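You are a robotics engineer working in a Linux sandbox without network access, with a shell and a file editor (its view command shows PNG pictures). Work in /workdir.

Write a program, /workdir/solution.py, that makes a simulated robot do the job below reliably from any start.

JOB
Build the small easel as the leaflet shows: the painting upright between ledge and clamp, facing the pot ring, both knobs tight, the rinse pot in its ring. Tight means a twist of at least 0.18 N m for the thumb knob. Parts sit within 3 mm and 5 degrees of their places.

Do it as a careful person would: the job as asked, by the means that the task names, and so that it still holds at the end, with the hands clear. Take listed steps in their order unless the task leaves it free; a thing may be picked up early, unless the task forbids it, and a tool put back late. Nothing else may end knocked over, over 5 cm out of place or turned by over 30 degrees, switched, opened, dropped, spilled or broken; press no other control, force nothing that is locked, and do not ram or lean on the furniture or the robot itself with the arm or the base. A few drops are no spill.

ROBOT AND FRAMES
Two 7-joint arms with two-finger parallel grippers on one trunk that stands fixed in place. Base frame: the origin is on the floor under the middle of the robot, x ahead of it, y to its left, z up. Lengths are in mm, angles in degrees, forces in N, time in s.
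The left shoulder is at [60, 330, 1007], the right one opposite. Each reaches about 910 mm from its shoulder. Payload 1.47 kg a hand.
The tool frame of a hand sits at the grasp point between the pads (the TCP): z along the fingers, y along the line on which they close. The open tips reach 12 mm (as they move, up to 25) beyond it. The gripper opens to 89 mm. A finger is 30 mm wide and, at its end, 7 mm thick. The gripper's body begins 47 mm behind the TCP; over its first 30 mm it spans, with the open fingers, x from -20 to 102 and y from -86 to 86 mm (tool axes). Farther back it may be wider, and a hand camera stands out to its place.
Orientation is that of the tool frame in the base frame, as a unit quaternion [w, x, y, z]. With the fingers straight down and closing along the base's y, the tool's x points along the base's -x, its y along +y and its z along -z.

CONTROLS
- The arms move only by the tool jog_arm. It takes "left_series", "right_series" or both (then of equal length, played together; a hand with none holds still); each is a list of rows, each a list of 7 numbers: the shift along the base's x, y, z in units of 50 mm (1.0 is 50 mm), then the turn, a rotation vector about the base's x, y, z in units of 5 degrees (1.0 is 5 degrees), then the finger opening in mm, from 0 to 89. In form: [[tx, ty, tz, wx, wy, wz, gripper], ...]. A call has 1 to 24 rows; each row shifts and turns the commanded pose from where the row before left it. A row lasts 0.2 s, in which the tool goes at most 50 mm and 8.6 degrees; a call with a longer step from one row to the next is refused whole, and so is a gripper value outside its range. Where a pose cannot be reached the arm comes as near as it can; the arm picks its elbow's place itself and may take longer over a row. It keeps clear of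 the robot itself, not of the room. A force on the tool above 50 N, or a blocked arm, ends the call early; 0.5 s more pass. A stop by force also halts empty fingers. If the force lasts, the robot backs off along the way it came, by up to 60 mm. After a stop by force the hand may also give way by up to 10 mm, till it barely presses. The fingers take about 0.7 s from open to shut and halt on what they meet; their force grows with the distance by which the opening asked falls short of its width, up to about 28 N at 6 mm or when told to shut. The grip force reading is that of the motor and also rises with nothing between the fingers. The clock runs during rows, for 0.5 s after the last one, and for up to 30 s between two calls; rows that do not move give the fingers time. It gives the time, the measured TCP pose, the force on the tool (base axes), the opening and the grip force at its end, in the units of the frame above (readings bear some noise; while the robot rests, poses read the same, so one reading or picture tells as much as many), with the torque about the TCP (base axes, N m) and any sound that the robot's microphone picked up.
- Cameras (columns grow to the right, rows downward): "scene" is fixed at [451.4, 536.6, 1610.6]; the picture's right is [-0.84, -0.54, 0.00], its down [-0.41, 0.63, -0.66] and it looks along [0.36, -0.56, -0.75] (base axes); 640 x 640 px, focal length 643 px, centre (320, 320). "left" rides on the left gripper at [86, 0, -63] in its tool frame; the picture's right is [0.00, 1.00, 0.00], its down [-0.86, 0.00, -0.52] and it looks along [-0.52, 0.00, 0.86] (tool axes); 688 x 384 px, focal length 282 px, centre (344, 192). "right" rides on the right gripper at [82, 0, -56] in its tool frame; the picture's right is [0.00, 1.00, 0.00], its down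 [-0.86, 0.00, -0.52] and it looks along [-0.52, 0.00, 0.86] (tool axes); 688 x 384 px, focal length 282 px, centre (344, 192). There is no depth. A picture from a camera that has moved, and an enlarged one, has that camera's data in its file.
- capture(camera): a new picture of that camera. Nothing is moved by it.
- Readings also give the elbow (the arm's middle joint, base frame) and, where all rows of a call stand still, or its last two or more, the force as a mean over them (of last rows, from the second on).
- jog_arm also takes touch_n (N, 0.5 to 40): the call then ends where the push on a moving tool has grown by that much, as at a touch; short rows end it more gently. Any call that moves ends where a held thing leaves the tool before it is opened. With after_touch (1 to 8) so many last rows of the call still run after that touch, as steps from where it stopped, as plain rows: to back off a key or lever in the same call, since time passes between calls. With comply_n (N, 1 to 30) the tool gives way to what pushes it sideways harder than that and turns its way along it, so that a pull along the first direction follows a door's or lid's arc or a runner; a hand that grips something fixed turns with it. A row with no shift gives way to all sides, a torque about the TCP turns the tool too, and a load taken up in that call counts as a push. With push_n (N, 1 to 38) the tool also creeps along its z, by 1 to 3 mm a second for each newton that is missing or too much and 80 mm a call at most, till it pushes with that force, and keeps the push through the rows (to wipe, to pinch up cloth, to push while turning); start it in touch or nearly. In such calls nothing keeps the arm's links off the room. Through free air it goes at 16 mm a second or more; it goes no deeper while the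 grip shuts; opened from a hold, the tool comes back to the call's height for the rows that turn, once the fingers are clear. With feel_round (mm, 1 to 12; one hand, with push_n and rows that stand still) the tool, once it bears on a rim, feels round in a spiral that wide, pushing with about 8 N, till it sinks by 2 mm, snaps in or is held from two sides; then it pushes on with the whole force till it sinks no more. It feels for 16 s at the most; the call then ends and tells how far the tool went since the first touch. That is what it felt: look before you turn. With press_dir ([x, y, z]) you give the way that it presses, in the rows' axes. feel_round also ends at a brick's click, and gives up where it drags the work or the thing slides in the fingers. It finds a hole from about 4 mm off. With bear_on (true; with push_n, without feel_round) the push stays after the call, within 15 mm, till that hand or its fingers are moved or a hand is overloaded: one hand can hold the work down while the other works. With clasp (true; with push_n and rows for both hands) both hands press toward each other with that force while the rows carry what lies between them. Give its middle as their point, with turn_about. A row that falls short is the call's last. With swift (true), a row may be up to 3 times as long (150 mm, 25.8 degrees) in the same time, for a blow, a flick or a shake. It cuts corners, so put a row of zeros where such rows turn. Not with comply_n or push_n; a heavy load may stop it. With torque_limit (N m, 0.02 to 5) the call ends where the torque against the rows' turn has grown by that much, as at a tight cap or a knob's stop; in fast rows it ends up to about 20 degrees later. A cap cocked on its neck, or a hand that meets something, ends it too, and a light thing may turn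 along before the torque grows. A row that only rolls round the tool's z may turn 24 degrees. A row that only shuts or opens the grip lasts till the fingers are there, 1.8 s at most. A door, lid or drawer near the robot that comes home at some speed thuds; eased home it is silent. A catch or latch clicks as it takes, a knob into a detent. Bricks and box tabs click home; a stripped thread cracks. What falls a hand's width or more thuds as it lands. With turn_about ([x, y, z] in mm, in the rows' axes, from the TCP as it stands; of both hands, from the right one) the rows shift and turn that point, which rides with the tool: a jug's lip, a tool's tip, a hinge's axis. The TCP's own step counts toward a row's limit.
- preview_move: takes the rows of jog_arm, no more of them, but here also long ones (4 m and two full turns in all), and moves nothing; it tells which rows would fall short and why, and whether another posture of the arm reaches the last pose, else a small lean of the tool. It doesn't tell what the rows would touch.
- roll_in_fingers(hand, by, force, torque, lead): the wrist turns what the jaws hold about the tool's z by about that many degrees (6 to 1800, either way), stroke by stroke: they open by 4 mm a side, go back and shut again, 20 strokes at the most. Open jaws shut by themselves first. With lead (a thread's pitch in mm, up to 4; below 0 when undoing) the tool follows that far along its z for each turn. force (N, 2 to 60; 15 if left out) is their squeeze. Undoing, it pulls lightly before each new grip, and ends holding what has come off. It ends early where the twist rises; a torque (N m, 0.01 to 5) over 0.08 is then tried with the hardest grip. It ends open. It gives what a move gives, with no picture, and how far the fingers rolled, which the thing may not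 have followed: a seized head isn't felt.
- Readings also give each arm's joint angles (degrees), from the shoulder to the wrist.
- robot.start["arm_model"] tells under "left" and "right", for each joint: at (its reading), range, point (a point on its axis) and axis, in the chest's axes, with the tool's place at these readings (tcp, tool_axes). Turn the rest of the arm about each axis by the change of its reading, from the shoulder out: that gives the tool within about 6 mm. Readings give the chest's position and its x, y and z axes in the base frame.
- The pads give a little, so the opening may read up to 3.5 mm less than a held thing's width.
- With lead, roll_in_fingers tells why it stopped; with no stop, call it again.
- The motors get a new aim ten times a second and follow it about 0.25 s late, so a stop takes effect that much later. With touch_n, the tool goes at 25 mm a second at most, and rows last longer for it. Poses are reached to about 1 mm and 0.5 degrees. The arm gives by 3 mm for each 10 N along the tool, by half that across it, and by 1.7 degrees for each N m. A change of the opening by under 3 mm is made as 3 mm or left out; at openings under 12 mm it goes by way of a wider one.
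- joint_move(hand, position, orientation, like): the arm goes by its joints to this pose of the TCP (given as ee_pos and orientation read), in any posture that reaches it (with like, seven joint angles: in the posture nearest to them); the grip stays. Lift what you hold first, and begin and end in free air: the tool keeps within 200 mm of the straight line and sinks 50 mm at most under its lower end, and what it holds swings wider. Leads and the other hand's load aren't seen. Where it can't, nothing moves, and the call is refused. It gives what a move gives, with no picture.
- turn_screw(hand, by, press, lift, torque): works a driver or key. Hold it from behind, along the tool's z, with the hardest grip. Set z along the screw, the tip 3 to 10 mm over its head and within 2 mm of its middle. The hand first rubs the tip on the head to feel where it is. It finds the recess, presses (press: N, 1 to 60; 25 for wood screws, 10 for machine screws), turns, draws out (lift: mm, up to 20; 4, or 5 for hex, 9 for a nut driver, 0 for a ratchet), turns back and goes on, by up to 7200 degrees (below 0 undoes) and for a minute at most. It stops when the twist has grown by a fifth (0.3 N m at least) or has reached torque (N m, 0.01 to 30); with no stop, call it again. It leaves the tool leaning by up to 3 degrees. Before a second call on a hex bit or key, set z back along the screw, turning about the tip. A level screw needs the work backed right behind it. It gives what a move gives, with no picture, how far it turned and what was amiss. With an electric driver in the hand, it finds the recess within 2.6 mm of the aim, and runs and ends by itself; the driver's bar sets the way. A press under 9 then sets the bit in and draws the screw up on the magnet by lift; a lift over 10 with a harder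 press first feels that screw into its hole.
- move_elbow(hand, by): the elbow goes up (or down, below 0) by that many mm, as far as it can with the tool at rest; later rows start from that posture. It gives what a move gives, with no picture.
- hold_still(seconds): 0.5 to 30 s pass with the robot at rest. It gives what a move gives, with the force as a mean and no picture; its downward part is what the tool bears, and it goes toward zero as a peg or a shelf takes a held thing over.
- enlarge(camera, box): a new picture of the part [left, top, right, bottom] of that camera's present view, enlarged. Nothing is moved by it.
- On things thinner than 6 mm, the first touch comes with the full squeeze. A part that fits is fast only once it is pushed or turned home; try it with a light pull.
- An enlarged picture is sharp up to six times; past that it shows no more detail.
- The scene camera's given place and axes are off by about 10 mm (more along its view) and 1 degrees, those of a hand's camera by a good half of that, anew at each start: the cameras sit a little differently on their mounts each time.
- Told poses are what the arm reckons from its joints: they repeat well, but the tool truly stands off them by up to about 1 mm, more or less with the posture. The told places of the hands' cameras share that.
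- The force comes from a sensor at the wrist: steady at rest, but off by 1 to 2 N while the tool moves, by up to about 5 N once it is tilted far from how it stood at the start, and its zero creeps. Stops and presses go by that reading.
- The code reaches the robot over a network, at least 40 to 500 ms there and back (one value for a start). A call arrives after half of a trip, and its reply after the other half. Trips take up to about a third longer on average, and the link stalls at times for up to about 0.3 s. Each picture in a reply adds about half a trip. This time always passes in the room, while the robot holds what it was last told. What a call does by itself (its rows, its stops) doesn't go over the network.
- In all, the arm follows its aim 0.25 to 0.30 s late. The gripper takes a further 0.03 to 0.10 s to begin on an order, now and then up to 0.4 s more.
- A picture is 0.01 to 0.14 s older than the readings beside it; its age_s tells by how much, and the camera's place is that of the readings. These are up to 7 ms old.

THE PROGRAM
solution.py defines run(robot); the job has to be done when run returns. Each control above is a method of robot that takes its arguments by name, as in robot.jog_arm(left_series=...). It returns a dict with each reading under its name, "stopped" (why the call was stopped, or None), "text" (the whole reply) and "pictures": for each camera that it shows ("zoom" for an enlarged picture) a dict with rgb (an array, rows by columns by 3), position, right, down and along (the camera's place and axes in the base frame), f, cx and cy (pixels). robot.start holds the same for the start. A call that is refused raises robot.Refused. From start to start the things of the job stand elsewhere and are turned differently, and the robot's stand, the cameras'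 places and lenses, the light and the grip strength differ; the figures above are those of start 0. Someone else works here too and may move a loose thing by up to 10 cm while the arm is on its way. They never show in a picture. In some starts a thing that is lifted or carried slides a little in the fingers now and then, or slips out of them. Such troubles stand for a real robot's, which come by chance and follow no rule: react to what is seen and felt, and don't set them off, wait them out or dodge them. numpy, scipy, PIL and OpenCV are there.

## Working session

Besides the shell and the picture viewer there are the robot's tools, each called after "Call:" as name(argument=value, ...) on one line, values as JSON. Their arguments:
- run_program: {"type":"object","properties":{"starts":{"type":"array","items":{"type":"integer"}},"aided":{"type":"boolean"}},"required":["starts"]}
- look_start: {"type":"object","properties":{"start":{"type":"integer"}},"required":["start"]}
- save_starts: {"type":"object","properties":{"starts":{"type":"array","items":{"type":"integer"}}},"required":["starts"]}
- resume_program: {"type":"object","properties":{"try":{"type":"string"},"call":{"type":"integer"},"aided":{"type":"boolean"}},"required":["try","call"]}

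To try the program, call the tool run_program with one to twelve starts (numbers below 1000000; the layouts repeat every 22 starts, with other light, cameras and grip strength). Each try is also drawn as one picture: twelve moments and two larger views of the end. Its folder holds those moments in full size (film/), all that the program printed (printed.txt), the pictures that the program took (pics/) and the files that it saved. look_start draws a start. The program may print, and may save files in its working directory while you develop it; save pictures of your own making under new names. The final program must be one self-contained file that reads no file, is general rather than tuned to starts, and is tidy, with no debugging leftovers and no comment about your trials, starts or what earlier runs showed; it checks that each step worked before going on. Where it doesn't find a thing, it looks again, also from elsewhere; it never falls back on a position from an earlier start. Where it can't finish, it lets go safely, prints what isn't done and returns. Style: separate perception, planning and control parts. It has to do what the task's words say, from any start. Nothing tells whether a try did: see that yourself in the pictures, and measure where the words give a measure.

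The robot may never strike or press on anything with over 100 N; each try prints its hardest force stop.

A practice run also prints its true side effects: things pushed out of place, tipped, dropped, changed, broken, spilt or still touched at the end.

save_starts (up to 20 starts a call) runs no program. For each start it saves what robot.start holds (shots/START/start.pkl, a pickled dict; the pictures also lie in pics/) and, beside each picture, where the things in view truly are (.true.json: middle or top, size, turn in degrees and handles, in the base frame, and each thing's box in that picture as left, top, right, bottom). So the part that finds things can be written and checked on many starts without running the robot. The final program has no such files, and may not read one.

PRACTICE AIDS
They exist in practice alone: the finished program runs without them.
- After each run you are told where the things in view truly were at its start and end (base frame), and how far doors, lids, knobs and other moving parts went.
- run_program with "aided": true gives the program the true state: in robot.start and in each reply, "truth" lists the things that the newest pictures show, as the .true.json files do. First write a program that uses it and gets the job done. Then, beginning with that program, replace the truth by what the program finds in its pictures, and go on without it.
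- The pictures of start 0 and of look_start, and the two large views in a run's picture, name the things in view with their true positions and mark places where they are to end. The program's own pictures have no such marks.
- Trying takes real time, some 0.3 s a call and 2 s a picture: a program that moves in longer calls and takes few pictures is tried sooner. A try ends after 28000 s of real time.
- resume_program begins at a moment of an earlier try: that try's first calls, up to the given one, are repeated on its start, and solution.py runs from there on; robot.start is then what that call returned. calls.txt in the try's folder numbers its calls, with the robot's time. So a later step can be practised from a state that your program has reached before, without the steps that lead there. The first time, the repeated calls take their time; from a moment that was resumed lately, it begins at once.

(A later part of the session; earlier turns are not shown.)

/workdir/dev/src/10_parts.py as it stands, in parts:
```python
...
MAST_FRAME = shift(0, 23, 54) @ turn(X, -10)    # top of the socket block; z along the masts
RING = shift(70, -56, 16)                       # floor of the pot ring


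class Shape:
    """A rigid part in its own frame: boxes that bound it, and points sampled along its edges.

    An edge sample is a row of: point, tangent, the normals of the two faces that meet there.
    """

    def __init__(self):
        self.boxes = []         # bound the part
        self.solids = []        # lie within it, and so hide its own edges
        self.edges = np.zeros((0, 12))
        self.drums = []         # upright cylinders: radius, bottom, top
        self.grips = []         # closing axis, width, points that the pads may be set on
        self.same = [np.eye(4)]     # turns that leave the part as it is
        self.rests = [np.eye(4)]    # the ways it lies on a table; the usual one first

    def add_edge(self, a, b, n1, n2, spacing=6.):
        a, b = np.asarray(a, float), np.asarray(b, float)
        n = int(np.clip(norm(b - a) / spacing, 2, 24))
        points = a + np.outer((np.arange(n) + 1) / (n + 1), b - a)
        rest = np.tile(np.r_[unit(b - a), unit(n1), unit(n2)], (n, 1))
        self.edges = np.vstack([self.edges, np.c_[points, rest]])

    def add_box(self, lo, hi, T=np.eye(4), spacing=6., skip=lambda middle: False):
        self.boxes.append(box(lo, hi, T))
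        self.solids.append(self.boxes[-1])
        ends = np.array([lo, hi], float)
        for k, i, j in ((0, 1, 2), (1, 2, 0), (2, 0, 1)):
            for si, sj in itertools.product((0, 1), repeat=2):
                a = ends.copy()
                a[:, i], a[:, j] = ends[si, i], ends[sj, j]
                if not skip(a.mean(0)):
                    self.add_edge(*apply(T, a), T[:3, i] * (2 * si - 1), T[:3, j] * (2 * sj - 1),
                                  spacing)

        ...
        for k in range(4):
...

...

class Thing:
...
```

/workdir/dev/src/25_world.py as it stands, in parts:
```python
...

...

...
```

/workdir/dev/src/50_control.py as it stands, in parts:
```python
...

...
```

View /workdir/pics/a.png

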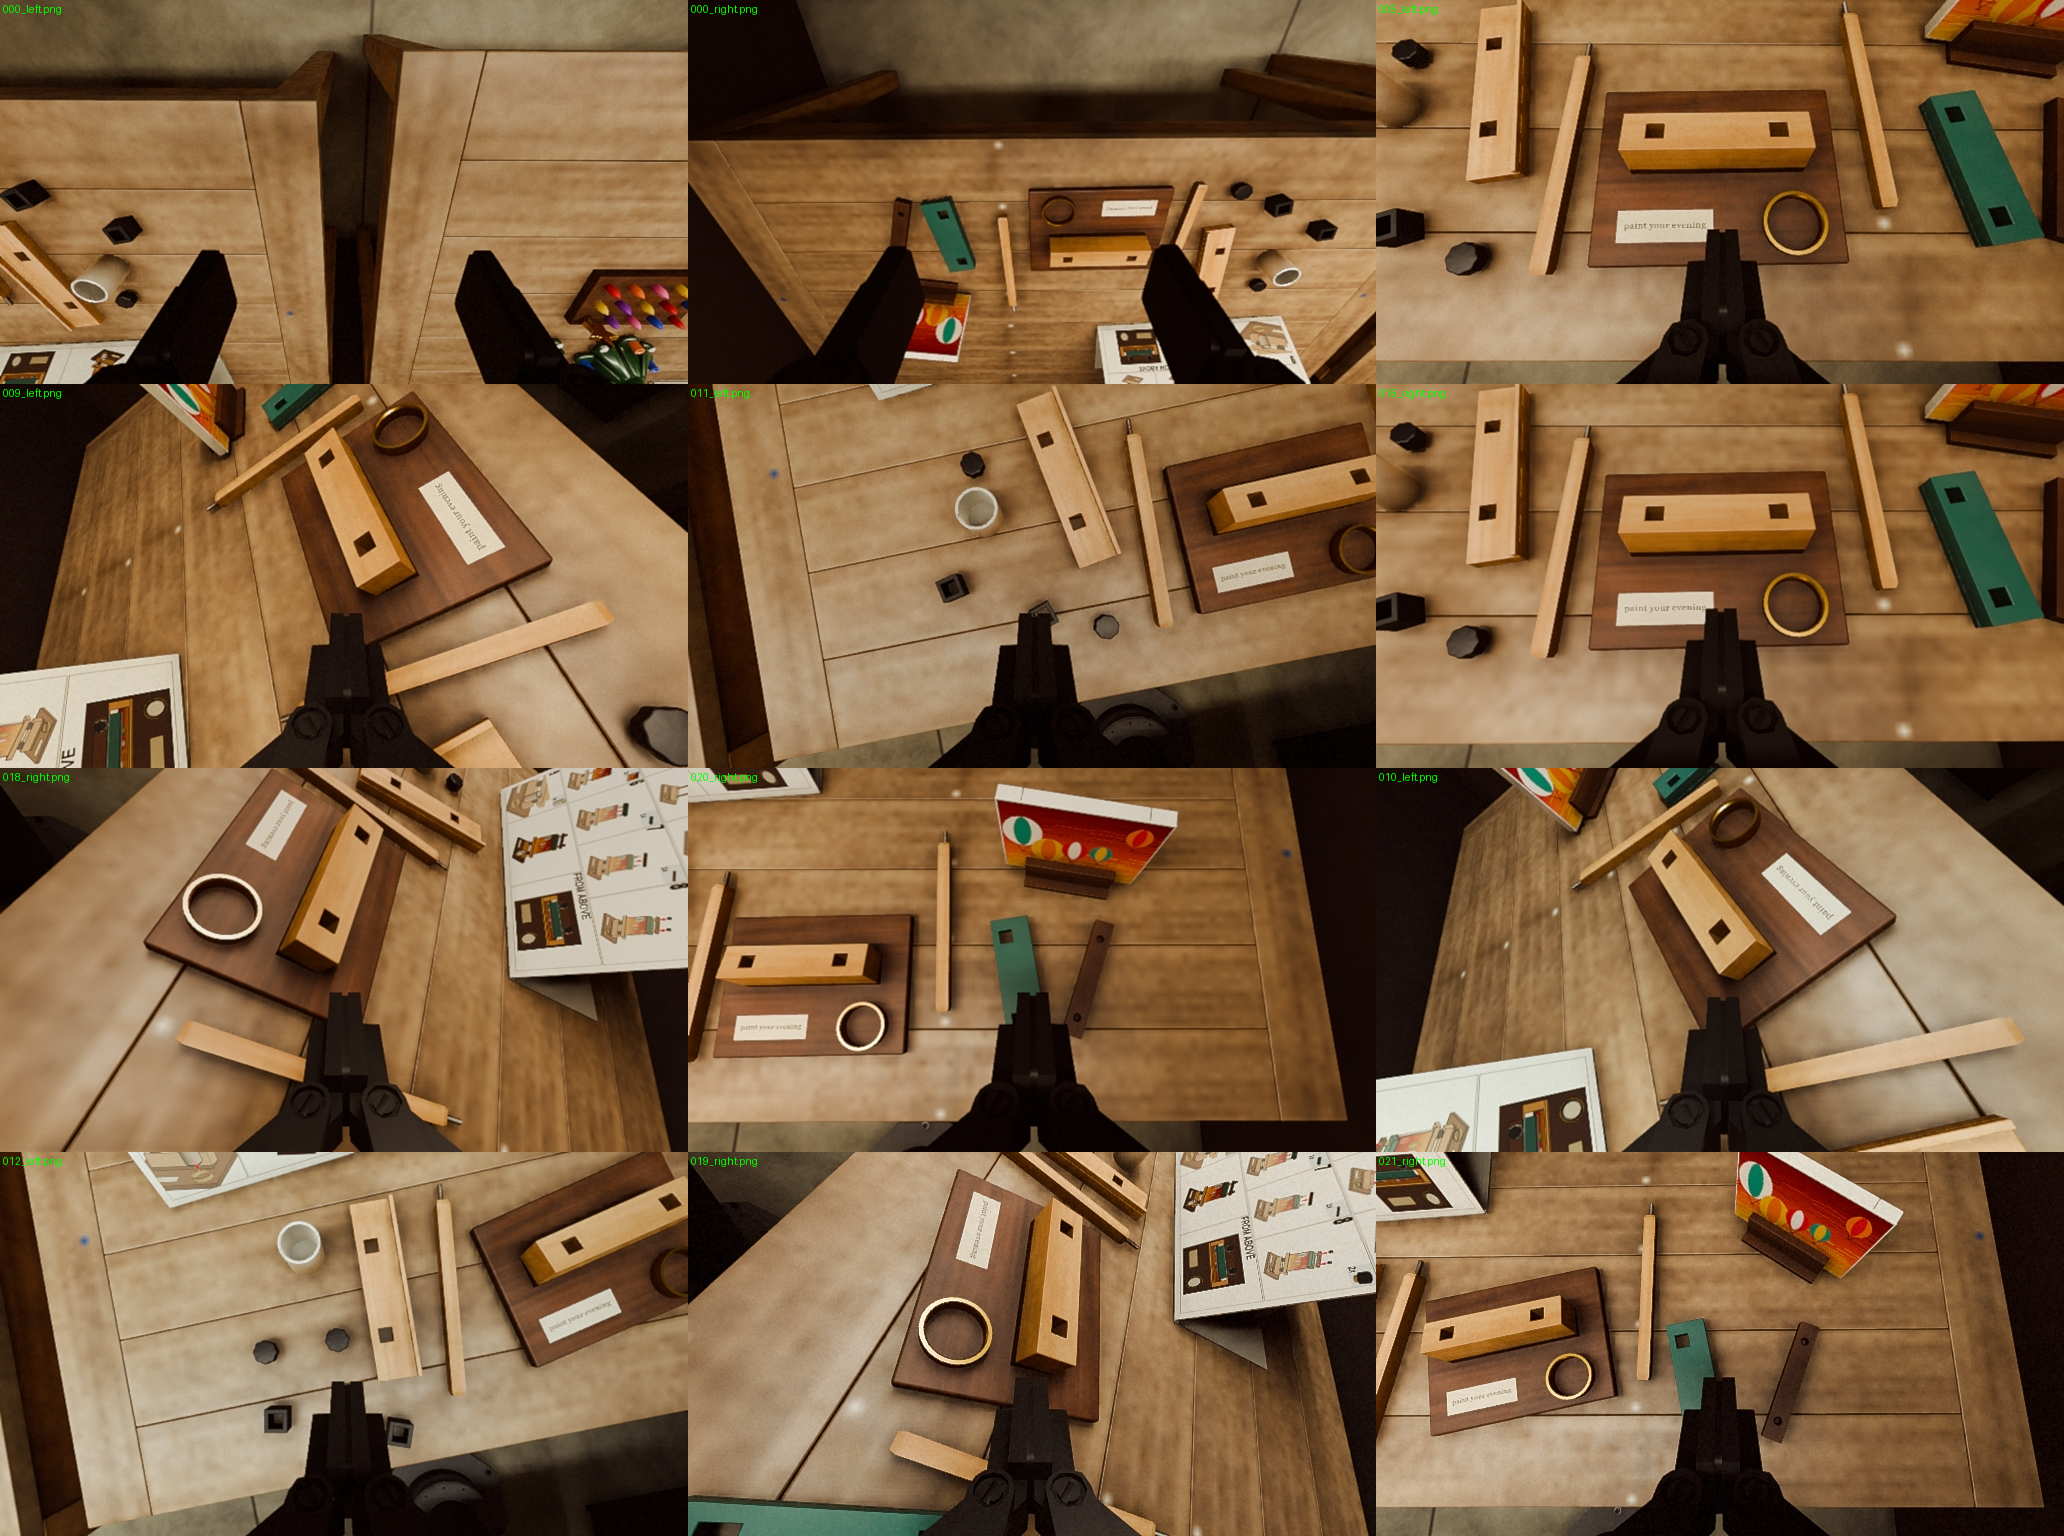

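View /workdir/pics/all_scene.png

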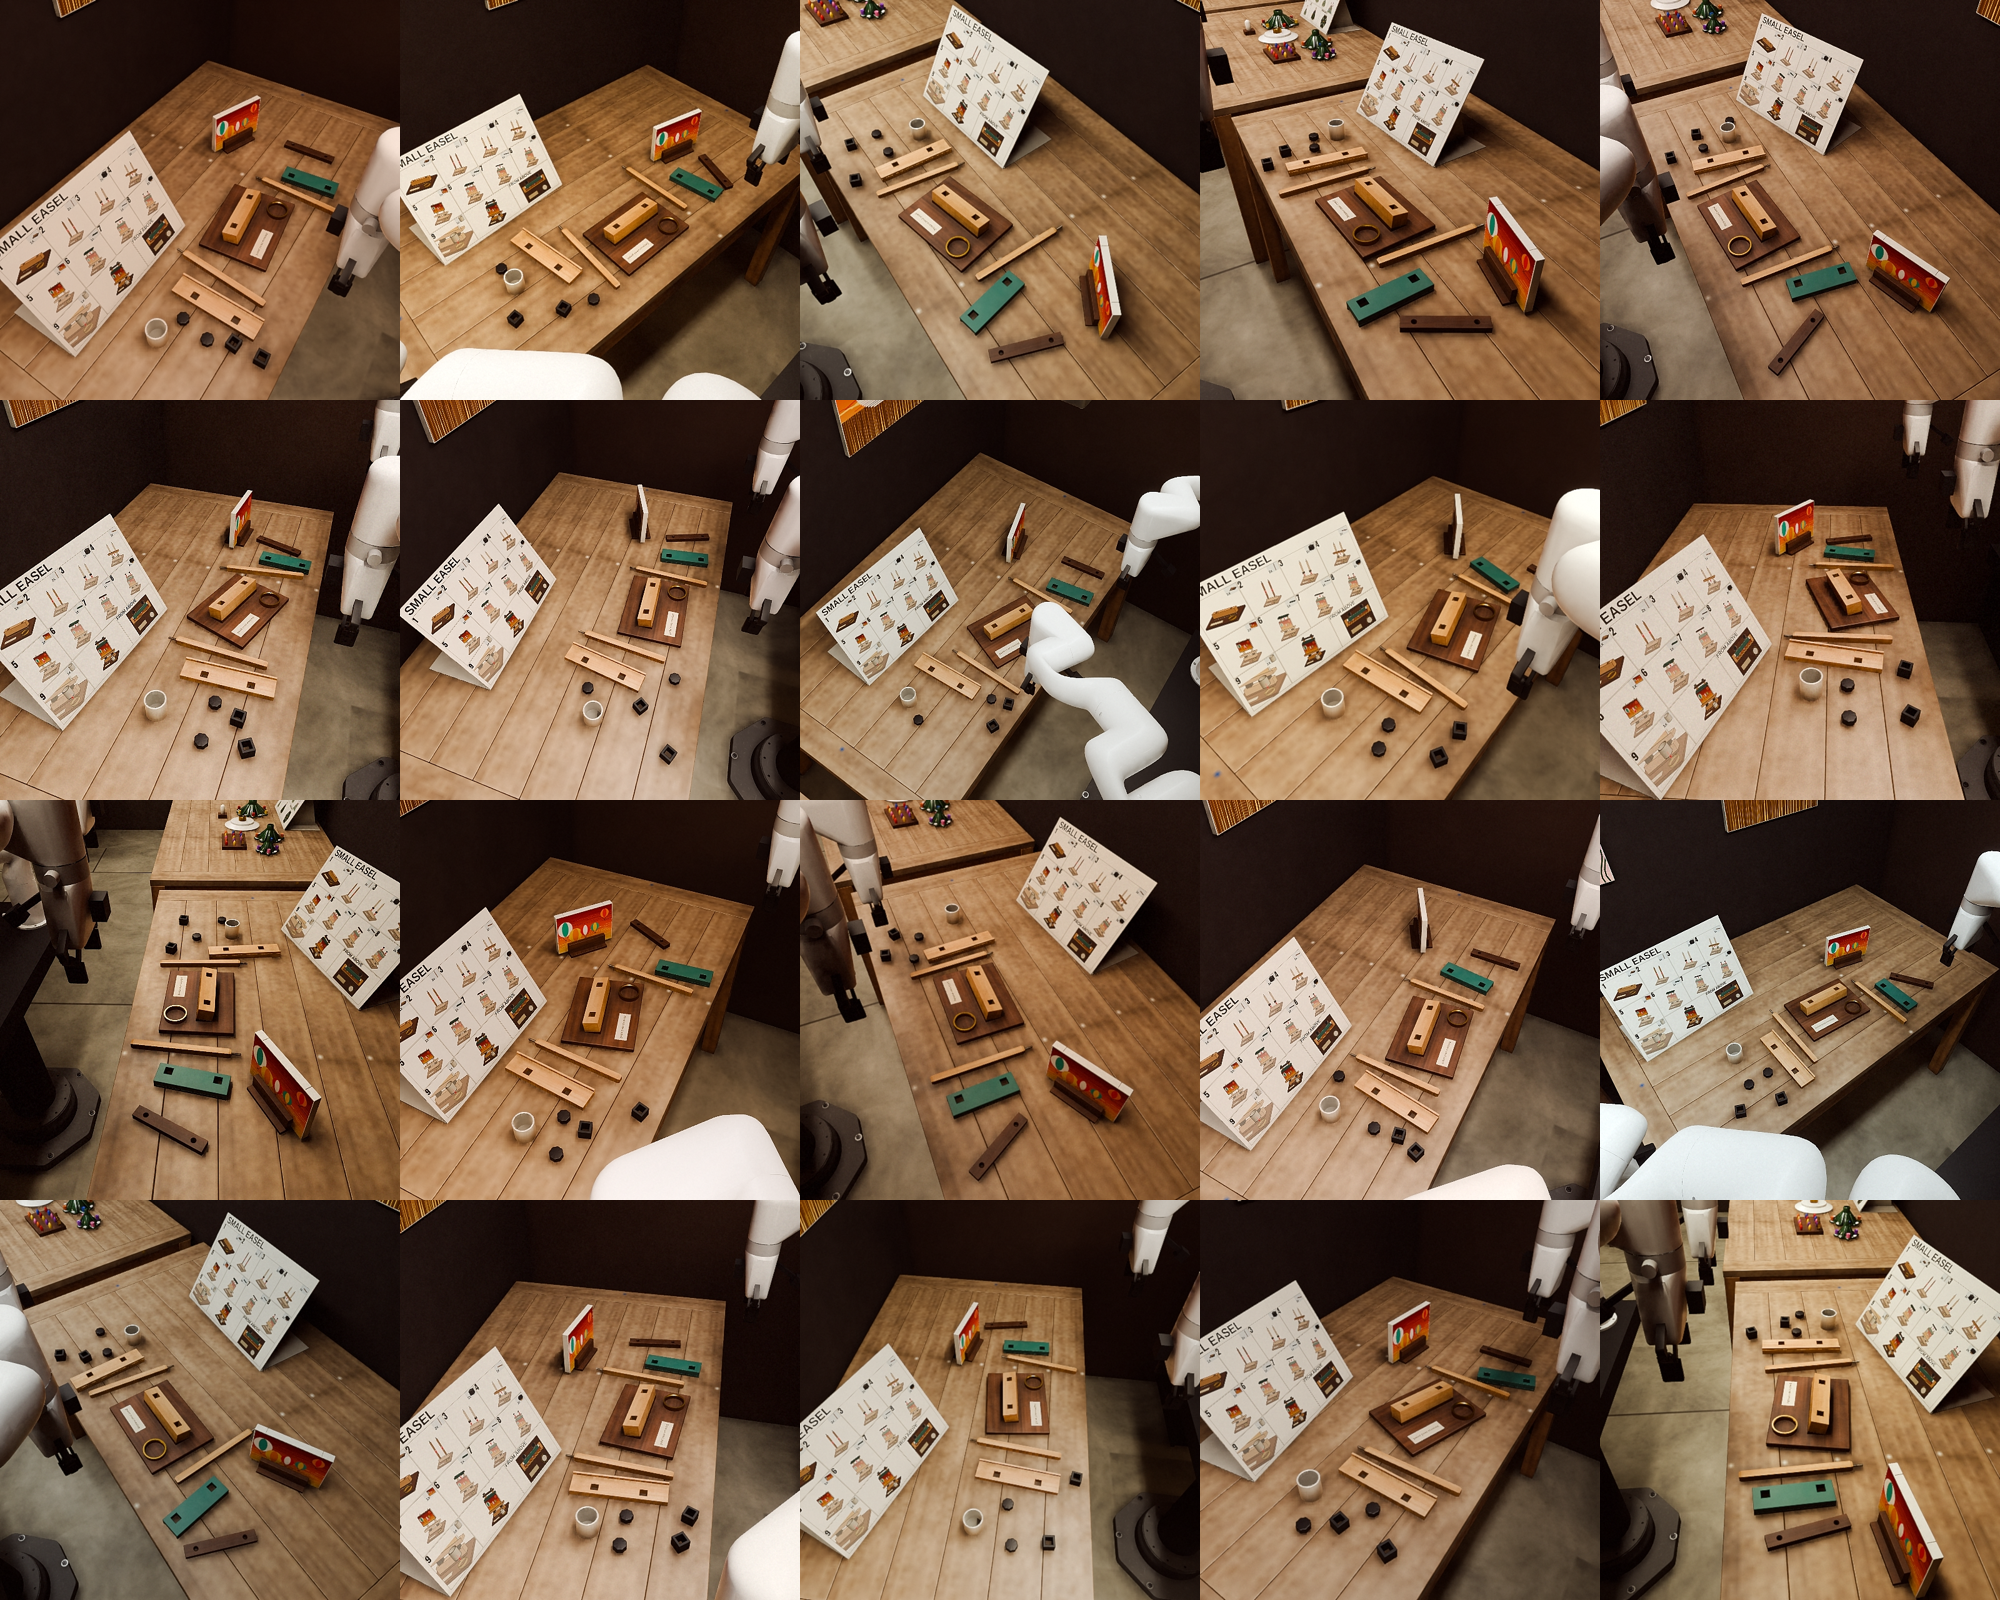

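```bash
cd /workdir/dev; python3 - <<'E'
s=open('src/10_parts.py').read()
a=s.index("class Shape:"); b=s.index("class Thing:")
new='''class Shape:
    """A rigid part in its own frame: boxes that bound it, and samples of its edges and faces.

    An edge sample is a row of: point, tangent, the normals of the two faces that meet there, and
    for the outline of a drum its signed radius. A face sample is: point, normal, paint.
    """

    def __init__(self):
        self.boxes = []         # bound the part
        self.solids = []        # lie within it, and so hide its own edges
        self.edges = np.zeros((0, 13))
        self.skin = np.zeros((0, 7))
        self.grips = []         # closing axis, width, points that the pads may be set on
        self.same = [np.eye(4)]     # turns that leave the part as it is

    def add_edge(self, a, b, n1, n2, spacing=6., radius=0.):
        a, b = np.asarray(a, float), np.asarray(b, float)
        n = int(np.clip(norm(b - a) / spacing, 2, 24))
        points = a + np.outer((np.arange(n) + 1) / (n + 1), b - a)
        rest = np.tile(np.r_[unit(b - a), unit(n1), unit(n2), radius], (n, 1))
        self.edges = np.vstack([self.edges, np.c_[points, rest]])

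    def add_skin(self, points, normal, paint):
        rows = [np.r_[point, normal, list(PAINTS).index(paint)] for point in points]
        self.skin = np.vstack([self.skin, rows])

    def add_box(self, lo, hi, paint, T=np.eye(4), spacing=6., skip=lambda middle: False):
        self.boxes.append(box(lo, hi, T))
        self.solids.append(self.boxes[-1])
        ends = np.array([lo, hi], float)
        for k, i, j in ((0, 1, 2), (1, 2, 0), (2, 0, 1)):
            for si, sj in itertools.product((0, 1), repeat=2):
                a = ends.copy()
                a[:, i], a[:, j] = ends[si, i], ends[sj, j]
                if not skip(a.mean(0)):
                    self.add_edge(*apply(T, a), T[:3, i] * (2 * si - 1), T[:3, j] * (2 * sj - 1),
                                  spacing)
        counts = np.round((ends[1] - ends[0]) / (5 * spacing)).astype(int)
        for k, side in itertools.product(range(3), (0, 1)):
            spans = [np.linspace(a, b, 2 * n + 1)[1::2] for a, b, n in zip(*ends, counts)]
            spans[k] = [ends[side, k]]
            if paint and all(len(span) for span in spans):
                self.add_skin(apply(T, list(itertools.product(*spans))), T[:3, k] * (2 * side - 1),
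                              paint)

    def add_rectangle(self, middle, width, depth, up=1, T=np.eye(4), spacing=3.5):
        """The rim of a hole, or a label, in a face that looks up or down."""
        corners = apply(T, np.add(middle, np.array(
            [[-1, -1, 0], [1, -1, 0], [1, 1, 0], [-1, 1, 0]]) * [width / 2, depth / 2, 0]))
        for k in range(4):
            self.add_edge(corners[k - 1], corners[k], T[:3, 2] * up, T[:3, 2] * up, spacing)

    def add_circle(self, middle, radius, up=1, outer=False, n=24):
        for angle in np.arange(n) * 360 / n:
            d = heading(angle)
            row = np.r_[middle + radius * d, np.cross(Z, d), Z * up, d if outer else Z * up, 0]
            self.edges = np.vstack([self.edges, row])

    def add_drum(self, radius, bottom, top, paint, rims=(-1, 1), spacing=3.):
        self.boxes.append(box((-radius, -radius, bottom), (radius, radius, top)))
        self.solids.append(box(*np.array([[-1, -1, 0], [1, 1, 0]]) * radius * .7
                               + [Z * bottom, Z * top]))
        for side in (-1, 1):
            self.add_edge(Z * bottom, Z * top, 0 * Z, 0 * Z, spacing, side * radius)
            if side in rims:
                self.add_circle(Z * (top if side > 0 else bottom), radius, side, True,
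                                int(np.clip(2 * radius, 8, 32)))
        for d in [heading(angle) for angle in range(0, 360, 45)] if paint else []:
            self.add_skin([radius * d + Z * (bottom + top) / 2], d, paint)

    def finish(self, *turns):
        """Completes the shape; the turns are the ways it lies on a table, the usual one first."""
        corners = np.concatenate([apply(T, half * list(itertools.product((-1, 1), repeat=3)))
                                  for T, half in self.boxes])
        self.middle = (corners.min(0) + corners.max(0)) / 2
        self.radius = norm(corners - self.middle, axis=1).max()
        self.rests = []
        for T in (turns or (np.eye(4),)):
            middle = apply(T, self.middle)
            self.rests.append(shift(-middle[0], -middle[1], -apply(T, corners)[:, 2].min()) @ T)
        self.balls = fill_with_balls(self.boxes)
        return self


def spins(n):
    return [turn(Z, 360 * k / n) for k in range(n)]


def base_shape():
    s = Shape()
    s.add_box((-119.6, -92.1, 0), (119.6, 92.1, 15), None, spacing=10, skip=lambda m: m[2] < 10)
    s.add_box((-85, -20, -33), (85, 20, 0), "light", MAST_FRAME, skip=lambda m: m[2] < -30)
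    for side in (-1, 1):
        s.add_rectangle((side * MAST_X, 0, 0), 16.5, 16.5, T=MAST_FRAME)
    s.add_rectangle((-50, -56, 16.3), 90.5, 30.5, spacing=6)
    for radius in (25.6, 29):
        s.add_circle(apply(RING, (0, 0, 12)), radius)
    s.boxes.append(box((-29, -29, 0), (29, 29, 12), RING))
    s.add_skin([(x, y, 16) for x in (-107, -55, 15, 108) for y in (-82, -22, 80)], Z, "dark")
    s.add_skin([(x, -47, 16) for x in (-80, -60, -40, -20)], Z, "white")
    s.grips = [(MAST_FRAME[:3, 1], 40, [apply(MAST_FRAME, (x, 0, -12)) for x in (0, -25, 25)])]
    return s.finish()


def mast_shape():
    s = Shape()
    s.add_box((-8, -8, 6), (8, 8, MAST_WOOD - 6), "light", spacing=5,
              skip=lambda m: abs(m[2] - MAST_WOOD / 2) > 9)
    for T in spins(4):
        side, beside = T[:3, 0], T[:3, 1]
        for z, up in ((0, -1), (MAST_WOOD, 1)):
            end, slope = 6 * side + z * Z, side + Z * up / 3
            s.add_edge(end - 6 * beside, end + 6 * beside, Z * up, slope, spacing=2)
            s.add_edge(end + 6 * beside, end + 2 * side + 8 * beside - 6 * up * Z,
                       slope, beside + Z * up / 3)
    s.solids.append(box((-6, -6, 0), (6, 6, MAST_WOOD)))
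    s.boxes = [box((-8, -8, 0), (8, 8, MAST_WOOD))]
    s.add_drum(2.9, MAST_WOOD, MAST_TIP, None, rims=(1,), spacing=1.5)
    s.grips = [(axis, 16, [Z * z for z in (130, 110, 90, 150)]) for axis in (X, Y)]
    s.same = spins(4)
    return s.finish(turn(Y, 90))


def spacer_shape():
    s = Shape()
    s.add_box((-13.9, -13.9, 0), (13.9, 13.9, 26), "black", spacing=3)
    s.add_rectangle((0, 0, 26), 17.6, 17.6)
    s.add_rectangle((0, 0, 0), 17.6, 17.6, -1)
    s.grips = [(axis, 28, [Z * 13]) for axis in (X, Y)]
    s.same = spins(4) + [T @ shift(z=26) @ turn(X, 180) for T in spins(4)]
    return s.finish(np.eye(4), turn(X, 90))


def ledge_shape():
    s = Shape()
    s.add_box((-110, -34, 0), (110, 18, 14), "light", skip=lambda m: m[1] < -33 and m[2] > 13)
    s.add_box((-110, -34, 14), (110, -29.5, 21), None, skip=lambda m: m[2] < 15)
    for side, (z, up) in itertools.product((-1, 1), ((0, -1), (14, 1))):
        s.add_rectangle((side * MAST_X, 0, z), 18, 18, up, spacing=2.5)
    s.grips = [(Y, 52, [np.array([x, -8, 7]) for x in (0, -40, 40, -90, 90)])]
    return s.finish(np.eye(4), turn(X, 180), turn(X, 90), turn(X, -90))


def clamp_shape():
    s = Shape()
    s.add_box((-80, -32.7, 0), (80, 17.8, 20), "green", skip=lambda m: m[2] < 1 and abs(m[0]) > 70)
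    for side in (-1, 1):
        s.add_rectangle((side * MAST_X, 0, 20), 18, 18, spacing=2.5)
        s.add_rectangle((side * MAST_X, 0, 6), 18, 18, -1, spacing=2.5)
        s.add_edge((side * 80, -28.7, 6), (side * 80, 13.8, 6), X * side, -Z)
    for y, side in ((-28.7, 1), (13.8, -1)):
        s.add_edge((-80, y, 0), (80, y, 0), Y * side, -Z)
    s.solids = [box((-80, -32.7, 6), (80, 17.8, 20)), box((-80, -32.7, 0), (80, -28.7, 6)),
                box((-80, 13.8, 0), (80, 17.8, 6))]
    s.grips = [(Y, 51, [np.array([x, -7.5, 12]) for x in (0, -20, 20)])]
    return s.finish(np.eye(4), turn(X, 180), turn(X, 90), turn(X, -90))


def rail_shape():
    s = Shape()
    s.add_box((-80, -13, 0), (80, 13, 14), "dark", spacing=5)
    for side, (z, up) in itertools.product((-1, 1), ((0, -1), (14, 1))):
        s.add_circle(np.array([side * MAST_X, 0, z]), 5, up, n=10)
    points = [np.array([x, 0, 7]) for x in (0, -20, 20)]
    s.grips = [(Y, 26, points), (Z, 14, points)]
    s.same = spins(2) + [T @ shift(z=14) @ turn(X, 180) for T in spins(2)]
    return s.finish(np.eye(4), turn(X, 90))


def painting_shape():
    s = Shape()
    s.add_box((-90, -8.5, 0), (90, 8.5, 130), None)
    s.add_skin([(x, 0, 130) for x in range(-80, 81, 20)], Z, "white")
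    for side in (-1, 1):
        s.add_skin([(side * 90, 0, z) for z in (30, 70, 110)], X * side, "white")
    s.add_skin([(x, -8.5, z) for x in range(-75, 76, 30) for z in (95, 120)], -Y, "red")
    s.grips = [(Y, 17, [np.array([x, 0, 118]) for x in (0, -25, 25, -50, 50, -72, 72)])]
    return s.finish(np.eye(4), turn(X, -90), turn(X, 90))


def stand_shape():
    s = Shape()
    s.add_box((-60, -35, 0), (60, 35, 8), "dark")
    for side in (-1, 1):
        s.add_box((-60, min(side * 9.5, side * 21), 8), (60, max(side * 9.5, side * 21), 40), "dark",
                  skip=lambda m: m[2] < 9)
    s.same = spins(2)
    return s.finish()


def knob_shape():
    s = Shape()
    s.add_drum(14.4, 6, 18, "black")
    s.add_drum(7, 0, 6, None, rims=())
    s.add_skin([10 * heading(angle) + Z * 18 for angle in range(0, 360, 45)], Z, "black")
    s.grips = [(heading(a), 29, [Z * 12]) for a in np.arange(0, 180, 22.5)]
    s.same = spins(16)
    return s.finish(np.eye(4), turn(X, 180), turn(X, 90))


def pot_shape():
    s = Shape()
    s.add_drum(23.5, 2, 50, "white", spacing=5)
    s.boxes = [box((-23.5, -23.5, 0), (23.5, 23.5, 50))]
    s.add_circle(Z * 50, 20.5)
    s.add_skin([15 * heading(angle) + Z * 50 for angle in range(0, 360, 30)], Z, "white")
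    s.grips = [(heading(a), 47, [Z * 36]) for a in np.arange(0, 180, 22.5)]
    s.same = spins(16)
    return s.finish(np.eye(4), turn(X, 180), turn(X, 90))


def leaflet_shape():
    s = Shape()
    board = turn(X, -LEAFLET_LEAN)
    s.add_box((-210, 0, 0), (210, 2, 297), None, board, spacing=15, skip=lambda m: m[1] > .5)
    s.add_skin(apply(board, [(x, 0, z) for x in range(-180, 181, 45) for z in (30, 130, 230, 280)]),
               -board[:3, 1], "white")
    s.boxes = [box((-210, 0, 0), (210, 40, 297), board)]
    return s.finish()


SHAPES = dict(base=base_shape(), mast=mast_shape(), spacer=spacer_shape(), ledge=ledge_shape(),
              painting=painting_shape(), stand=stand_shape(), clamp=clamp_shape(),
              rail=rail_shape(), knob=knob_shape(), pot=pot_shape(), leaflet=leaflet_shape())


'''
s=s[:a]+new+s[b:]
s=s.replace('''RING = shift(70, -56, 16)                       # floor of the pot ring
''','''RING = shift(70, -56, 16)                       # floor of the pot ring
LEAFLET_LEAN = 26.
# Colours against the table's: mean and spread of log brightness, red / green and blue / green.
PAINTS = dict(table=((0, 0, 0), (.3, .06, .1)), light=((.2, 0, 0), (.3, .1, .2)),
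              dark=((-.8, .2, .1), (.4, .1, .2)), black=((-1.2, -.2, .3), (.5, .1, .2)),
              green=((-.5, -1, .3), (.4, .3, .2)), white=((.3, -.3, .3), (.3, .1, .15)),
              red=((-.5, 1.2, 0), (.5, .5, .4)))
''')
open('src/10_parts.py','w').write(s)
s=open('src/25_world.py').read()
s=s.replace("bounds = [box((-250, side * 730, 0), (1500, side * 1000, 2000)) for side in (-1, 1)]","bounds = [box((-250, -1000, 0), (1500, -670, 2000)), box((400, 650, 0), (1500, 1000, 1100))]")
open('src/25_world.py','w').write(s)
E
cat > src/30_perception.py <<'E'
# ======================================================================================
# Perception: part models are matched to the edges and colours in the pictures
# ======================================================================================
class Freedom:
    """An unknown small shift and turn, with the size that each of its six parts may have."""

    def __init__(self, *sizes):
        self.sizes, self.x = np.maximum(sizes, 1e-3), np.zeros(6)


class Posed:
    """A pose that rides on freedoms; each acts in the axes of the frame given with it."""

    def __init__(self, T, *links):
        self.first, self.links = T, list(links)

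    @property
    def T(self):
        T = self.first
        for freedom, F in self.links:
            T = F @ twist(freedom.x) @ inv(F) @ T
        return T


class Model(Posed):
    """A thing whose pose is being fitted."""

    def __init__(self, thing, *links):
        super().__init__(thing.T, *links)
        self.thing, self.shape = thing, thing.shape


def on_table(thing, shift_size, turn_size):
    """A model that may slide and turn on the table."""
    return Model(thing, (Freedom(shift_size, shift_size, .3, .2, .2, turn_size), pose(thing.middle)))


def camera_pose(picture):
    u, _, vt = np.linalg.svd(np.array([picture["right"], picture["down"], picture["along"]]).T)
    return pose(picture["position"], u @ vt)


class View(Posed):
    """A picture, its camera's pose, and what of the robot was in the way."""

    def __init__(self, picture, camera, world):
        self.camera, self.told = camera, camera_pose(picture)
        super().__init__(self.told @ world.lens_errors[camera])
        self.rgb = np.asarray(picture["rgb"], np.float32)
        self.size = np.array(self.rgb.shape[1::-1])
        self.f, self.centre = picture["f"], np.array([picture["cx"], picture["cy"]]) - .5
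        self.image = cv2.GaussianBlur(np.sqrt(self.rgb + 8), (0, 0), .8)
        self.boxes, self.balls = world.robot_screens(camera)
        self.table_colour = world.table_colours.get(camera)
        self.maps = {}

    def project(self, points):
        """Pixels of points in the base frame, and their depths."""
        T = self.T
        local = (points - T[:3, 3]) @ T[:3, :3]
        depth = np.maximum(local[..., 2], 1.)
        return local[..., :2] / depth[..., None] * self.f + self.centre, depth

    def shows(self, points, border=3):
        pixels, depth = self.project(points)
        return (depth > 20) & ((pixels > border) & (pixels < self.size - 1 - border)).all(-1)

    def read(self, maps, layer, pixels):
        u, v = np.moveaxis(np.clip(pixels + .5, 0, self.size - 1).astype(int), -1, 0)
        return maps[layer, v, u]

    def measure_table(self):
        """The table's colour in this picture, or None if it shows too little of it."""
        points = np.mgrid[500:900:8, -550:450:8, TABLE_Z:TABLE_Z + 1].reshape(3, -1).T
        points = points[self.shows(points)]
        points = points[~hidden(points, self.T[:3, 3], self.boxes, self.balls)]
        if len(points) < 900:
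            return None
        colours = self.read(self.rgb[None], 0, self.project(points)[0])
        level = colours.sum(1)
        return np.median(colours[level > np.percentile(level, 25)], 0)

    def tints(self):
        ratio = np.log((cv2.GaussianBlur(self.rgb, (0, 0), 1.2) / self.table_colour) + .06) - .06
        return ratio @ np.array([[1 / 3, 1, 0], [1 / 3, -1, -1], [1 / 3, 0, 1]], np.float32)

    def paint_maps(self):
        """For each paint, how well each pixel goes with it."""
        if "paint" not in self.maps:
            tints = self.tints()
            misfit = np.array([(((tints - mean) / spread) ** 2).sum(-1)
                               for mean, spread in PAINTS.values()], np.float32)
            likely = (1 + misfit / 6) ** -3
            self.maps["paint"] = likely / (likely.max(0) + .01)
        return self.maps["paint"]

    def edge_maps(self, slack):
        """For eight directions, how strong an edge lies within `slack` pixels of each pixel."""
        if "edges" not in self.maps:
            gx, gy = (cv2.Sobel(self.image, cv2.CV_32F, k, 1 - k, scale=1 / 8) for k in (1, 0))
            xx, xy, yy = (gx * gx).sum(-1), (gx * gy).sum(-1), (gy * gy).sum(-1)
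            strength = np.clip((np.sqrt(xx + yy) - .06) / .25, 0, 1)
            across = np.arctan2(2 * xy, xx - yy)
            self.maps["edges"] = [strength * np.maximum(0, -np.cos(across - k * np.pi / 4)) ** 2
                                  for k in range(8)]
        slack = int(np.clip(round(slack), 1, 14))
        if slack not in self.maps:
            disc = cv2.getStructuringElement(cv2.MORPH_ELLIPSE, (slack // 2 * 2 + 1,) * 2)
            self.maps[slack] = np.array([cv2.GaussianBlur(cv2.dilate(m, disc), (0, 0), slack / 2)
                                         for m in self.maps["edges"]])
        return self.maps[slack]

    def robot_mask(self):
        """True where the robot does not hide the table."""
        if "robot" not in self.maps:
            v, u = np.mgrid[2:self.size[1]:4, 2:self.size[0]:4]
            rays = np.c_[(np.c_[u.ravel(), v.ravel()] - self.centre) / self.f, np.ones(u.size)]
            T = self.T
            far = T[:3, 3] + unit(rays) @ T[:3, :3].T * max(T[2, 3] - TABLE_Z, 200)
            free = ~hidden(far, T[:3, 3], self.boxes, self.balls).reshape(u.shape)
            free = cv2.erode(free.astype(np.uint8), np.ones((3, 3), np.uint8))
            self.maps["robot"] = cv2.resize(free, tuple(self.size), interpolation=0)[None] > 0
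        return self.maps["robot"]


def outline(edges, T, eye):
    """Edge samples for poses (..., 4, 4): their points and tangents, and which face the eye."""
    R = np.swapaxes(T[..., :3, :3], -1, -2)
    to_eye = unit(((eye - T[..., None, :3, 3]) @ T[..., :3, :3]) - edges[:, :3])
    facing = np.maximum((edges[:, 6:9] * to_eye).sum(-1), (edges[:, 9:12] * to_eye).sum(-1)) > .12
    points = edges[:, :3] + edges[:, 12:] * unit(to_eye[..., (1, 0, 2)] * [-1, 1, 0])
    return points @ R + T[..., None, :3, 3], edges[:, 3:6] @ R, facing | (edges[:, 12] != 0)


def solids_of(shape, T):
    return [(T @ B, half) for B, half in shape.solids]


def in_sight(view, shape, T, screens):
    """Which edge samples of a shape at the pose T the view shows."""
    eye = view.T[:3, 3]
    points, _, seen = outline(shape.edges, T, eye)
    seen &= view.shows(points)
    seen[seen] = ~hidden(points[seen], eye, view.boxes + screens + solids_of(shape, T), view.balls)
    return seen


def find_edges(view, points, tangents, reach):
    """Looks across each sample for an edge within `reach` mm.

    Gives the direction looked in, how many pixels off the edge lies, and how clear it is.
    """
    pixels, depth = view.project(points)
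    along = unit(view.project(points + tangents)[0] - pixels)
    across = along[:, ::-1] * [-1, 1]
    span = np.clip(reach * view.f / depth, 2, 40)[:, None]
    steps = np.arange(-int(span.max()) - 2, int(span.max()) + 2.1, .5)
    profile = 0
    for k in (-2, 0, 2):
        at = pixels[:, None] + across[:, None] * steps[:, None] + k * along[:, None]
        profile += cv2.remap(view.image, at.astype(np.float32), None, cv2.INTER_LINEAR,
                             borderMode=cv2.BORDER_REPLICATE) / 3
    slope, steps = norm(profile[:, 2:] - profile[:, :-2], axis=2), steps[1:-1]
    inner = slope[:, 1:-1]
    peaks = (inner >= slope[:, :-2]) & (inner > slope[:, 2:]) & (np.abs(steps[1:-1]) <= span)
    merit = peaks * np.minimum(inner, 1.2) * np.exp(-.85 * (steps[1:-1] / span) ** 2)
    k, row = merit.argmax(1) + 1, np.arange(len(points))
    a, b, c = slope[row, k - 1], slope[row, k], slope[row, k + 1]
    off = steps[k] + np.clip(.25 * (a - c) / np.minimum(a - 2 * b + c, -1e-6), -.5, .5)
    return across, off, np.clip((b - .12) / .3, 0, 1) * (merit.max(1) > 0)


def fit(views, models, screens=(), reaches=(4, 2.5, 1.5, 1, .8)):
    """Adjusts the freedoms of views and models till the models' edges lie on the pictures' edges.

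    Each model gets `seen`, the number of its samples in sight, and `support`, the share of them
    that have an edge; each freedom gets `doubt`, what is left of its sizes.
    """
    freedoms = list({id(f): f for item in [*views, *models] for f, _ in item.links}.values())
    column = {id(f): slice(6 * k, 6 * k + 6) for k, f in enumerate(freedoms)}
    stiffness = np.concatenate([f.sizes for f in freedoms]) ** -2.
    for reach in reaches:
        poses, rows = [model.T for model in models], []
        for model, T in zip(models, poses):
            others = list(screens) + [b for m, P in zip(models, poses) if m is not model
                                      for b in solids_of(m.shape, P)]
            model.seen = model.support = 0
            for view in views:
                seen, C = in_sight(view, model.shape, T, others), view.T
                if not seen.any():
                    continue
                points, tangents, _ = outline(model.shape.edges[seen], T, C[:3, 3])
                across, off, clear = find_edges(view, points, tangents, reach)
                pixels, depth = view.project(points)
                pull = np.c_[across, -(across * (pixels - view.centre)).sum(1) / view.f] @ C[:3, :3].T
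                scale = depth / view.f      # mm to a pixel
                J = np.zeros((len(points), len(stiffness)))
                for sign, links in ((1, model.links), (-1, view.links)):
                    for freedom, F in links:
                        lever = np.radians(np.cross(points - F[:3, 3], pull))
                        J[:, column[id(freedom)]] += sign * np.c_[pull @ F[:3, :3], lever @ F[:3, :3]]
                noise = np.hypot(.25, .4 * scale)
                rows.append(np.c_[J, off * scale, clear, noise])
                model.seen += len(points)
                model.support += (clear * (np.abs(off * scale) < 2.2 * noise)).sum()
            model.support /= max(model.seen, 1)
        if not rows:
            rows = [np.ones((1, len(stiffness) + 3)) * np.r_[0 * stiffness, 0, 0, 1]]
        rows = np.concatenate(rows)
        J, (off, clear, noise) = rows[:, :-3], rows[:, -3:].T
        x, step = np.concatenate([f.x for f in freedoms]), np.zeros(len(stiffness))
        for _ in range(6):
            width = np.maximum(noise, reach / 4)
            weight = clear / (1 + ((off - J @ step) / width) ** 2) / (6 * noise ** 2)
            information = J.T @ (J * weight[:, None]) + np.diag(stiffness)
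            step = np.linalg.solve(information, J.T @ (weight * off) - stiffness * x)
        doubt = np.sqrt(np.diag(np.linalg.inv(information)))
        for freedom in freedoms:
            freedom.x = freedom.x + step[column[id(freedom)]]
            freedom.doubt = doubt[column[id(freedom)]]
E
python3 - <<'E'
s=open('/workdir/dev/src/25_world.py').read()
s=s.replace('''        self.table_edge = 480.
''','''        self.table_edge = 480.
        self.lens_errors = {camera: np.eye(4) for camera in HANDS + ("scene",)}
        self.table_colours = {}
''')
s=s.rstrip('\n')+'''

    def solids(self, without=()):
        """Boxes that can hide a thing from a camera."""
        return [(thing.T @ B, half) for thing in self.things if thing not in without
                for B, half in thing.shape.solids]

    def robot_screens(self, camera):
        """Boxes and balls for the parts of the robot that can block a camera's view."""
        boxes, balls = [], []
        for arm in self.arms.values():
            boxes += [(arm.T @ B, half + 1) for B, half in finger_boxes(arm.gap)]
            body = arm.hand_balls(arm.gap)
            body = body[(body[:, 2] < -50) & ((body[:, 0] < 30) | (arm.name != camera))]
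            balls += [carried(arm.T, body), arm.link_balls(arm.q)]
        return boxes, np.vstack(balls)


'''
open('/workdir/dev/src/25_world.py','w').write(s)
s=open('/workdir/dev/src/50_control.py').read()
a=s.index("def camera_pose"); b=s.index("class Control")
open('/workdir/dev/src/50_control.py','w').write(s[:a]+s[b:])
E
./build.sh
cat >> off.py <<'E'
import glob, cv2
def load_survey(path):
    d=pickle.load(open(path,'rb')); s=d['start']; arms={}; first={x['cam']:x for x in d['shots'][:3]}
    for h in HANDS: arms[h]=Arm(h,s['arm_model'][h],s['chest position'],inv(first[h]['T'][h])@campose(first[h]['pic']))
    w=World(arms); return w,d['shots']
def view_of(w,x):
    for h,a in w.arms.items(): a.q,a.T,a.gap=x['q'][h],x['T'][h],x['gap'][h]
    return View(x['pic'],x['cam'],w)
def draw(v,things,im=None,scale=1):
    im=cv2.resize(v.rgb.astype(np.uint8),None,fx=scale,fy=scale,interpolation=cv2.INTER_CUBIC) if im is None else im
    for t in things:
        scr=[b for o in things if o is not t for b in solids_of(o.shape,o.T)]
        seen=in_sight(v,t.shape,t.T,scr)
        for u in v.project(outline(t.shape.edges[seen],t.T,v.T[:3,3])[0])[0]:
            u=(u+.5)*scale; cv2.circle(im,(int(u[0]),int(u[1])),1 if scale>1.4 else 0,(0,255,0),-1)
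    return im
def montage(ims,n,path,size=None):
    if size: ims=[cv2.resize(i,(int(i.shape[1]*size/i.shape[0]),size),interpolation=cv2.INTER_AREA) for i in ims]
    H=max(i.shape[0] for i in ims); W=max(i.shape[1] for i in ims); out=np.zeros((H*-(-len(ims)//n),W*n,3),np.uint8)
    for k,i in enumerate(ims): out[k//n*H:k//n*H+i.shape[0],k%n*W:k%n*W+i.shape[1]]=i
    cv2.imwrite(path,out[...,::-1])
E
cat > v1.py <<'E'
from off import *
import sys
for n in (0,1,2):
    w,shots=load_survey(f'/workdir/runs/008_start{n}/survey.pkl')
    w.things=world_of(n).things
    views=[view_of(w,x) for x in shots]
    lens={c:Freedom(8,8,12,1,1,1) for c in w.lens_errors}
    for v in views: v.links=[(lens[v.camera],v.told)]
    t0=time.time()
    ms=[Model(t,(Freedom(.5,.5,.01,0,0,.5),pose(t.middle))) for t in w.things]
    fit(views,ms,reaches=(25,18,12,8,6,4,3))
    for v in views: v.links.append((Freedom(.5,.5,.5,.05,.05,.05),v.told))
    fit(views,ms,reaches=(3,2,1.5,1))
    print(n,time.time()-t0,{c:f.x.round(2) for c,f in lens.items()},{c:f.doubt.round(2) for c,f in lens.items()})
    for m in ms: print('  ',m.thing.kind,m.seen,round(m.support,2),m.links[0][0].x.round(1))
    for v in views: print(v.camera,v.links[1][0].x.round(2),v.measure_table())
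    if n==1: montage([draw(v,ms,scale=1.5) for v in views[3:]],2,'/workdir/pics/a.png',576)
E
python3 v1.py
```

```text
1192 ../solution.py
0 2.5114614963531494 {'left': array([ 1.3,  2.1, -2.2,  0. , -0.5,  0.1]), 'right': array([ -3.3,  -6.7, -23.1,  -0.4,  -0.1,  -0.1]), 'scene': array([-14.2,  -1.9,   4.6,   0.2,  -0. ,   0.1])} {'left': array([0.3, 0.3, 0.3, 0. , 0. , 0. ]), 'right': array([0.3, 0.3, 0.3, 0. , 0. , 0. ]), 'scene': array([1. , 1. , 0.7, 0.1, 0.1, 0.1])}
   base 2536 0.92 [ 0.5 -0.5  0.  -0.   0.  -0.3]
   mast 1223 0.92 [-0.7  0.3  0.   0.   0.  -0.4]
   spacer 525 0.9 [-0.1  0.1 -0.  -0.  -0.  -0. ]
   mast 1082 0.9 [-0.3 -0.1  0.  -0.   0.  -0.1]
   spacer 452 0.92 [-0.4 -0.1  0.   0.  -0.   0.3]
   ledge 1355 0.96 [-0.4  0.5 -0.   0.   0.  -0.4]
   painting 498 0.7 [ 0.1 -0.5  0.   0.  -0.   0.7]
   clamp 1135 0.99 [-0.5 -0.1 -0.   0.   0.   0.2]
   rail 636 0.97 [-0.2 -0.3  0.   0.   0.  -0.1]
   pot 399 0.89 [-0.2  0.1 -0.   0.  -0.   0. ]
   knob 361 0.89 [ 0.2 -0.1 -0.  -0.   0.   0. ]
   knob 310 0.91 [-0.   0.1 -0.  -0.   0.  -0. ]
   stand 626 0.95 [-0.  -0.4 -0.   0.  -0.   0.3]
scene [-0.  0.  0.  0. -0. -0.] [167. 115.  74.]
left [ 0.3  0.3 -0.1 -0.   0.  -0. ] [172. 129.  85.]
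right [-0.1  0.4 -0.2 -0.   0.  -0. ] [156. 116.  76.]
left [ 0.2 -0.5  0.1  0.   0.   0. ] [174. 130.  86.]
left [-0.3  0.6  0.1 -0.  -0.   0. ] [171. 129.  84.]
left [-0.2 -0.4 -0.1  0.  -0.  -0. ] [187. 154. 116.]
right [ 0.1  0.5  0.1 -0.  -0.1  0. ] [162. 121.  80.]
right [ 0.2 -0.5 -0.   0.   0.1  0. ] [174. 139. 102.]
right [-0.2 -0.4  0.1  0.  -0.  -0. ] [156. 116.  77.]
scene [-0. -0. -0. -0.  0.  0.] [170. 119.  77.]
1 2.403773307800293 {'left': array([-1.1,  2.9, -1.5,  0.6,  0.1, -0.3]), 'right': array([-0.8,  3.7, -1.8, -0.1,  0.2,  0.2]), 'scene': array([-23.6,  -3.6, -30.5,  -0.9,   0.6,  -0.8])} {'left': array([0.3, 0.3, 0.3, 0. , 0. , 0. ]), 'right': array([0.3, 0.3, 0.3, 0. , 0. , 0. ]), 'scene': array([1.4, 1.9, 0.8, 0.1, 0.1, 0.1])}
   base 2353 0.81 [ 0.   0.5  0.   0.   0.  -0. ]
   mast 1067 0.84 [-0.3  0.9 -0.   0.  -0.  -0.5]
   spacer 517 0.66 [-0.6 -0.1  0.  -0.   0.  -0. ]
   mast 988 0.7 [ 0.1 -0.3 -0.  -0.   0.   0.3]
   spacer 473 0.81 [-0.4  0.9 -0.  -0.  -0.  -0.1]
   ledge 1371 0.82 [-0.1  0.6  0.   0.  -0.   0.4]
   painting 473 0.51 [-0.4  0.6 -0.   0.  -0.  -0.2]
   clamp 921 0.72 [-0.3  0.1 -0.   0.   0.   0.3]
   rail 475 0.69 [-0.1 -0.3  0.  -0.   0.  -0.4]
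   pot 486 0.78 [-0.2  0.8  0.  -0.   0.   0. ]
   knob 316 0.68 [ 0.3 -0.3 -0.  -0.   0.  -0. ]
   knob 388 0.82 [-0.1 -0.4 -0.  -0.   0.   0. ]
   stand 655 0.7 [ 0.6  0.  -0.   0.  -0.   0.2]
scene [-0. -0. -0. -0.  0. -0.] [183. 131.  78.]
left [-0.4  0.7 -0.5 -0.1 -0.  -0. ] [168. 128.  82.]
right [-0.1 -0.  -0.3 -0.  -0.   0. ] [171. 124.  75.]
left [ 1.  -0.3  0.1  0.   0.1  0. ] [163. 117.  67.]
left [-1.1  0.1  0.5  0.  -0.1  0. ] [168. 120.  69.]
left [ 0.4 -0.5 -0.1  0.   0.   0. ] [168. 133.  91.]
right [ 0.3  0.4  0.   0.   0.  -0. ] [161. 116.  69.]
right [-0.4 -0.1  0.1 -0.  -0.   0. ] [170. 130.  84.]
right [ 0.2 -0.3  0.1  0.   0.  -0. ] [163. 116.  71.]
scene [-0.1 -0.  -0.  -0.   0.  -0. ] [184. 132.  79.]
2 4.00238299369812 {'left': array([-1.1,  2. ,  0.2, -0. , -0.2,  0.2]), 'right': array([ 2.2,  3.6, -1.2, -0.1, -0.6,  0.5]), 'scene': array([-20.5, -43.1, -14.6,  -1.6,   0.9,  -1.5])} {'left': array([0.3, 0.3, 0.3, 0. , 0. , 0. ]), 'right': array([0.3, 0.3, 0.3, 0. , 0. , 0. ]), 'scene': array([2. , 1.9, 0.9, 0.1, 0.1, 0.1])}
   base 2424 0.83 [ 0.   0.3  0.  -0.   0.   0. ]
   mast 1121 0.77 [-0.3  0.6  0.   0.   0.   0.4]
   spacer 630 0.68 [-0.3  0.1 -0.   0.   0.   0.2]
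   mast 929 0.84 [-0.3 -0.3  0.  -0.   0.   0. ]
   spacer 376 0.5 [-0.3  0.3 -0.  -0.   0.  -0.1]
   ledge 1357 0.75 [-0.2 -0.  -0.   0.   0.   0.3]
   painting 438 0.6 [-0.9 -0.3 -0.  -0.  -0.   0.8]
   clamp 1068 0.8 [-0.5  0.3 -0.   0.   0.   0.5]
   rail 399 0.56 [-0.3 -0.2  0.   0.   0.  -0.2]
   pot 529 0.63 [ 0.1  0.5  0.  -0.   0.   0. ]
   knob 328 0.68 [-0.4 -0.1 -0.  -0.   0.  -0. ]
   knob 239 0.54 [-0.7 -0.1 -0.   0.  -0.   0. ]
   stand 695 0.72 [-0.5 -0.4  0.  -0.  -0.   0.7]
scene [-0.1 -0.1  0.   0.  -0.  -0. ] [183. 147. 107.]
left [ 0.8  0.7  0.2 -0.   0.1  0. ] [165. 132.  90.]
right [-0.7  0.3 -0.3 -0.1 -0.   0. ] [170. 133.  93.]
left [-0.  -0.8  0.   0.   0.   0. ] [153. 122.  83.]
left [-0.4  0.7 -0.1 -0.  -0.   0. ] [168. 135.  91.]
left [-0.4 -0.7 -0.1  0.1 -0.1 -0. ] [181. 157. 122.]
right [ 0.4 -0.6  0.4  0.  -0.  -0. ] [168. 131.  91.]
right [-0.2  1.   0.2 -0.1  0.  -0. ] [175. 142. 101.]
right [ 0.6 -0.8 -0.3  0.1  0.  -0. ] [167. 128.  85.]
scene [-0.  -0.  -0.1 -0.   0.  -0. ] [184. 147. 106.]
```

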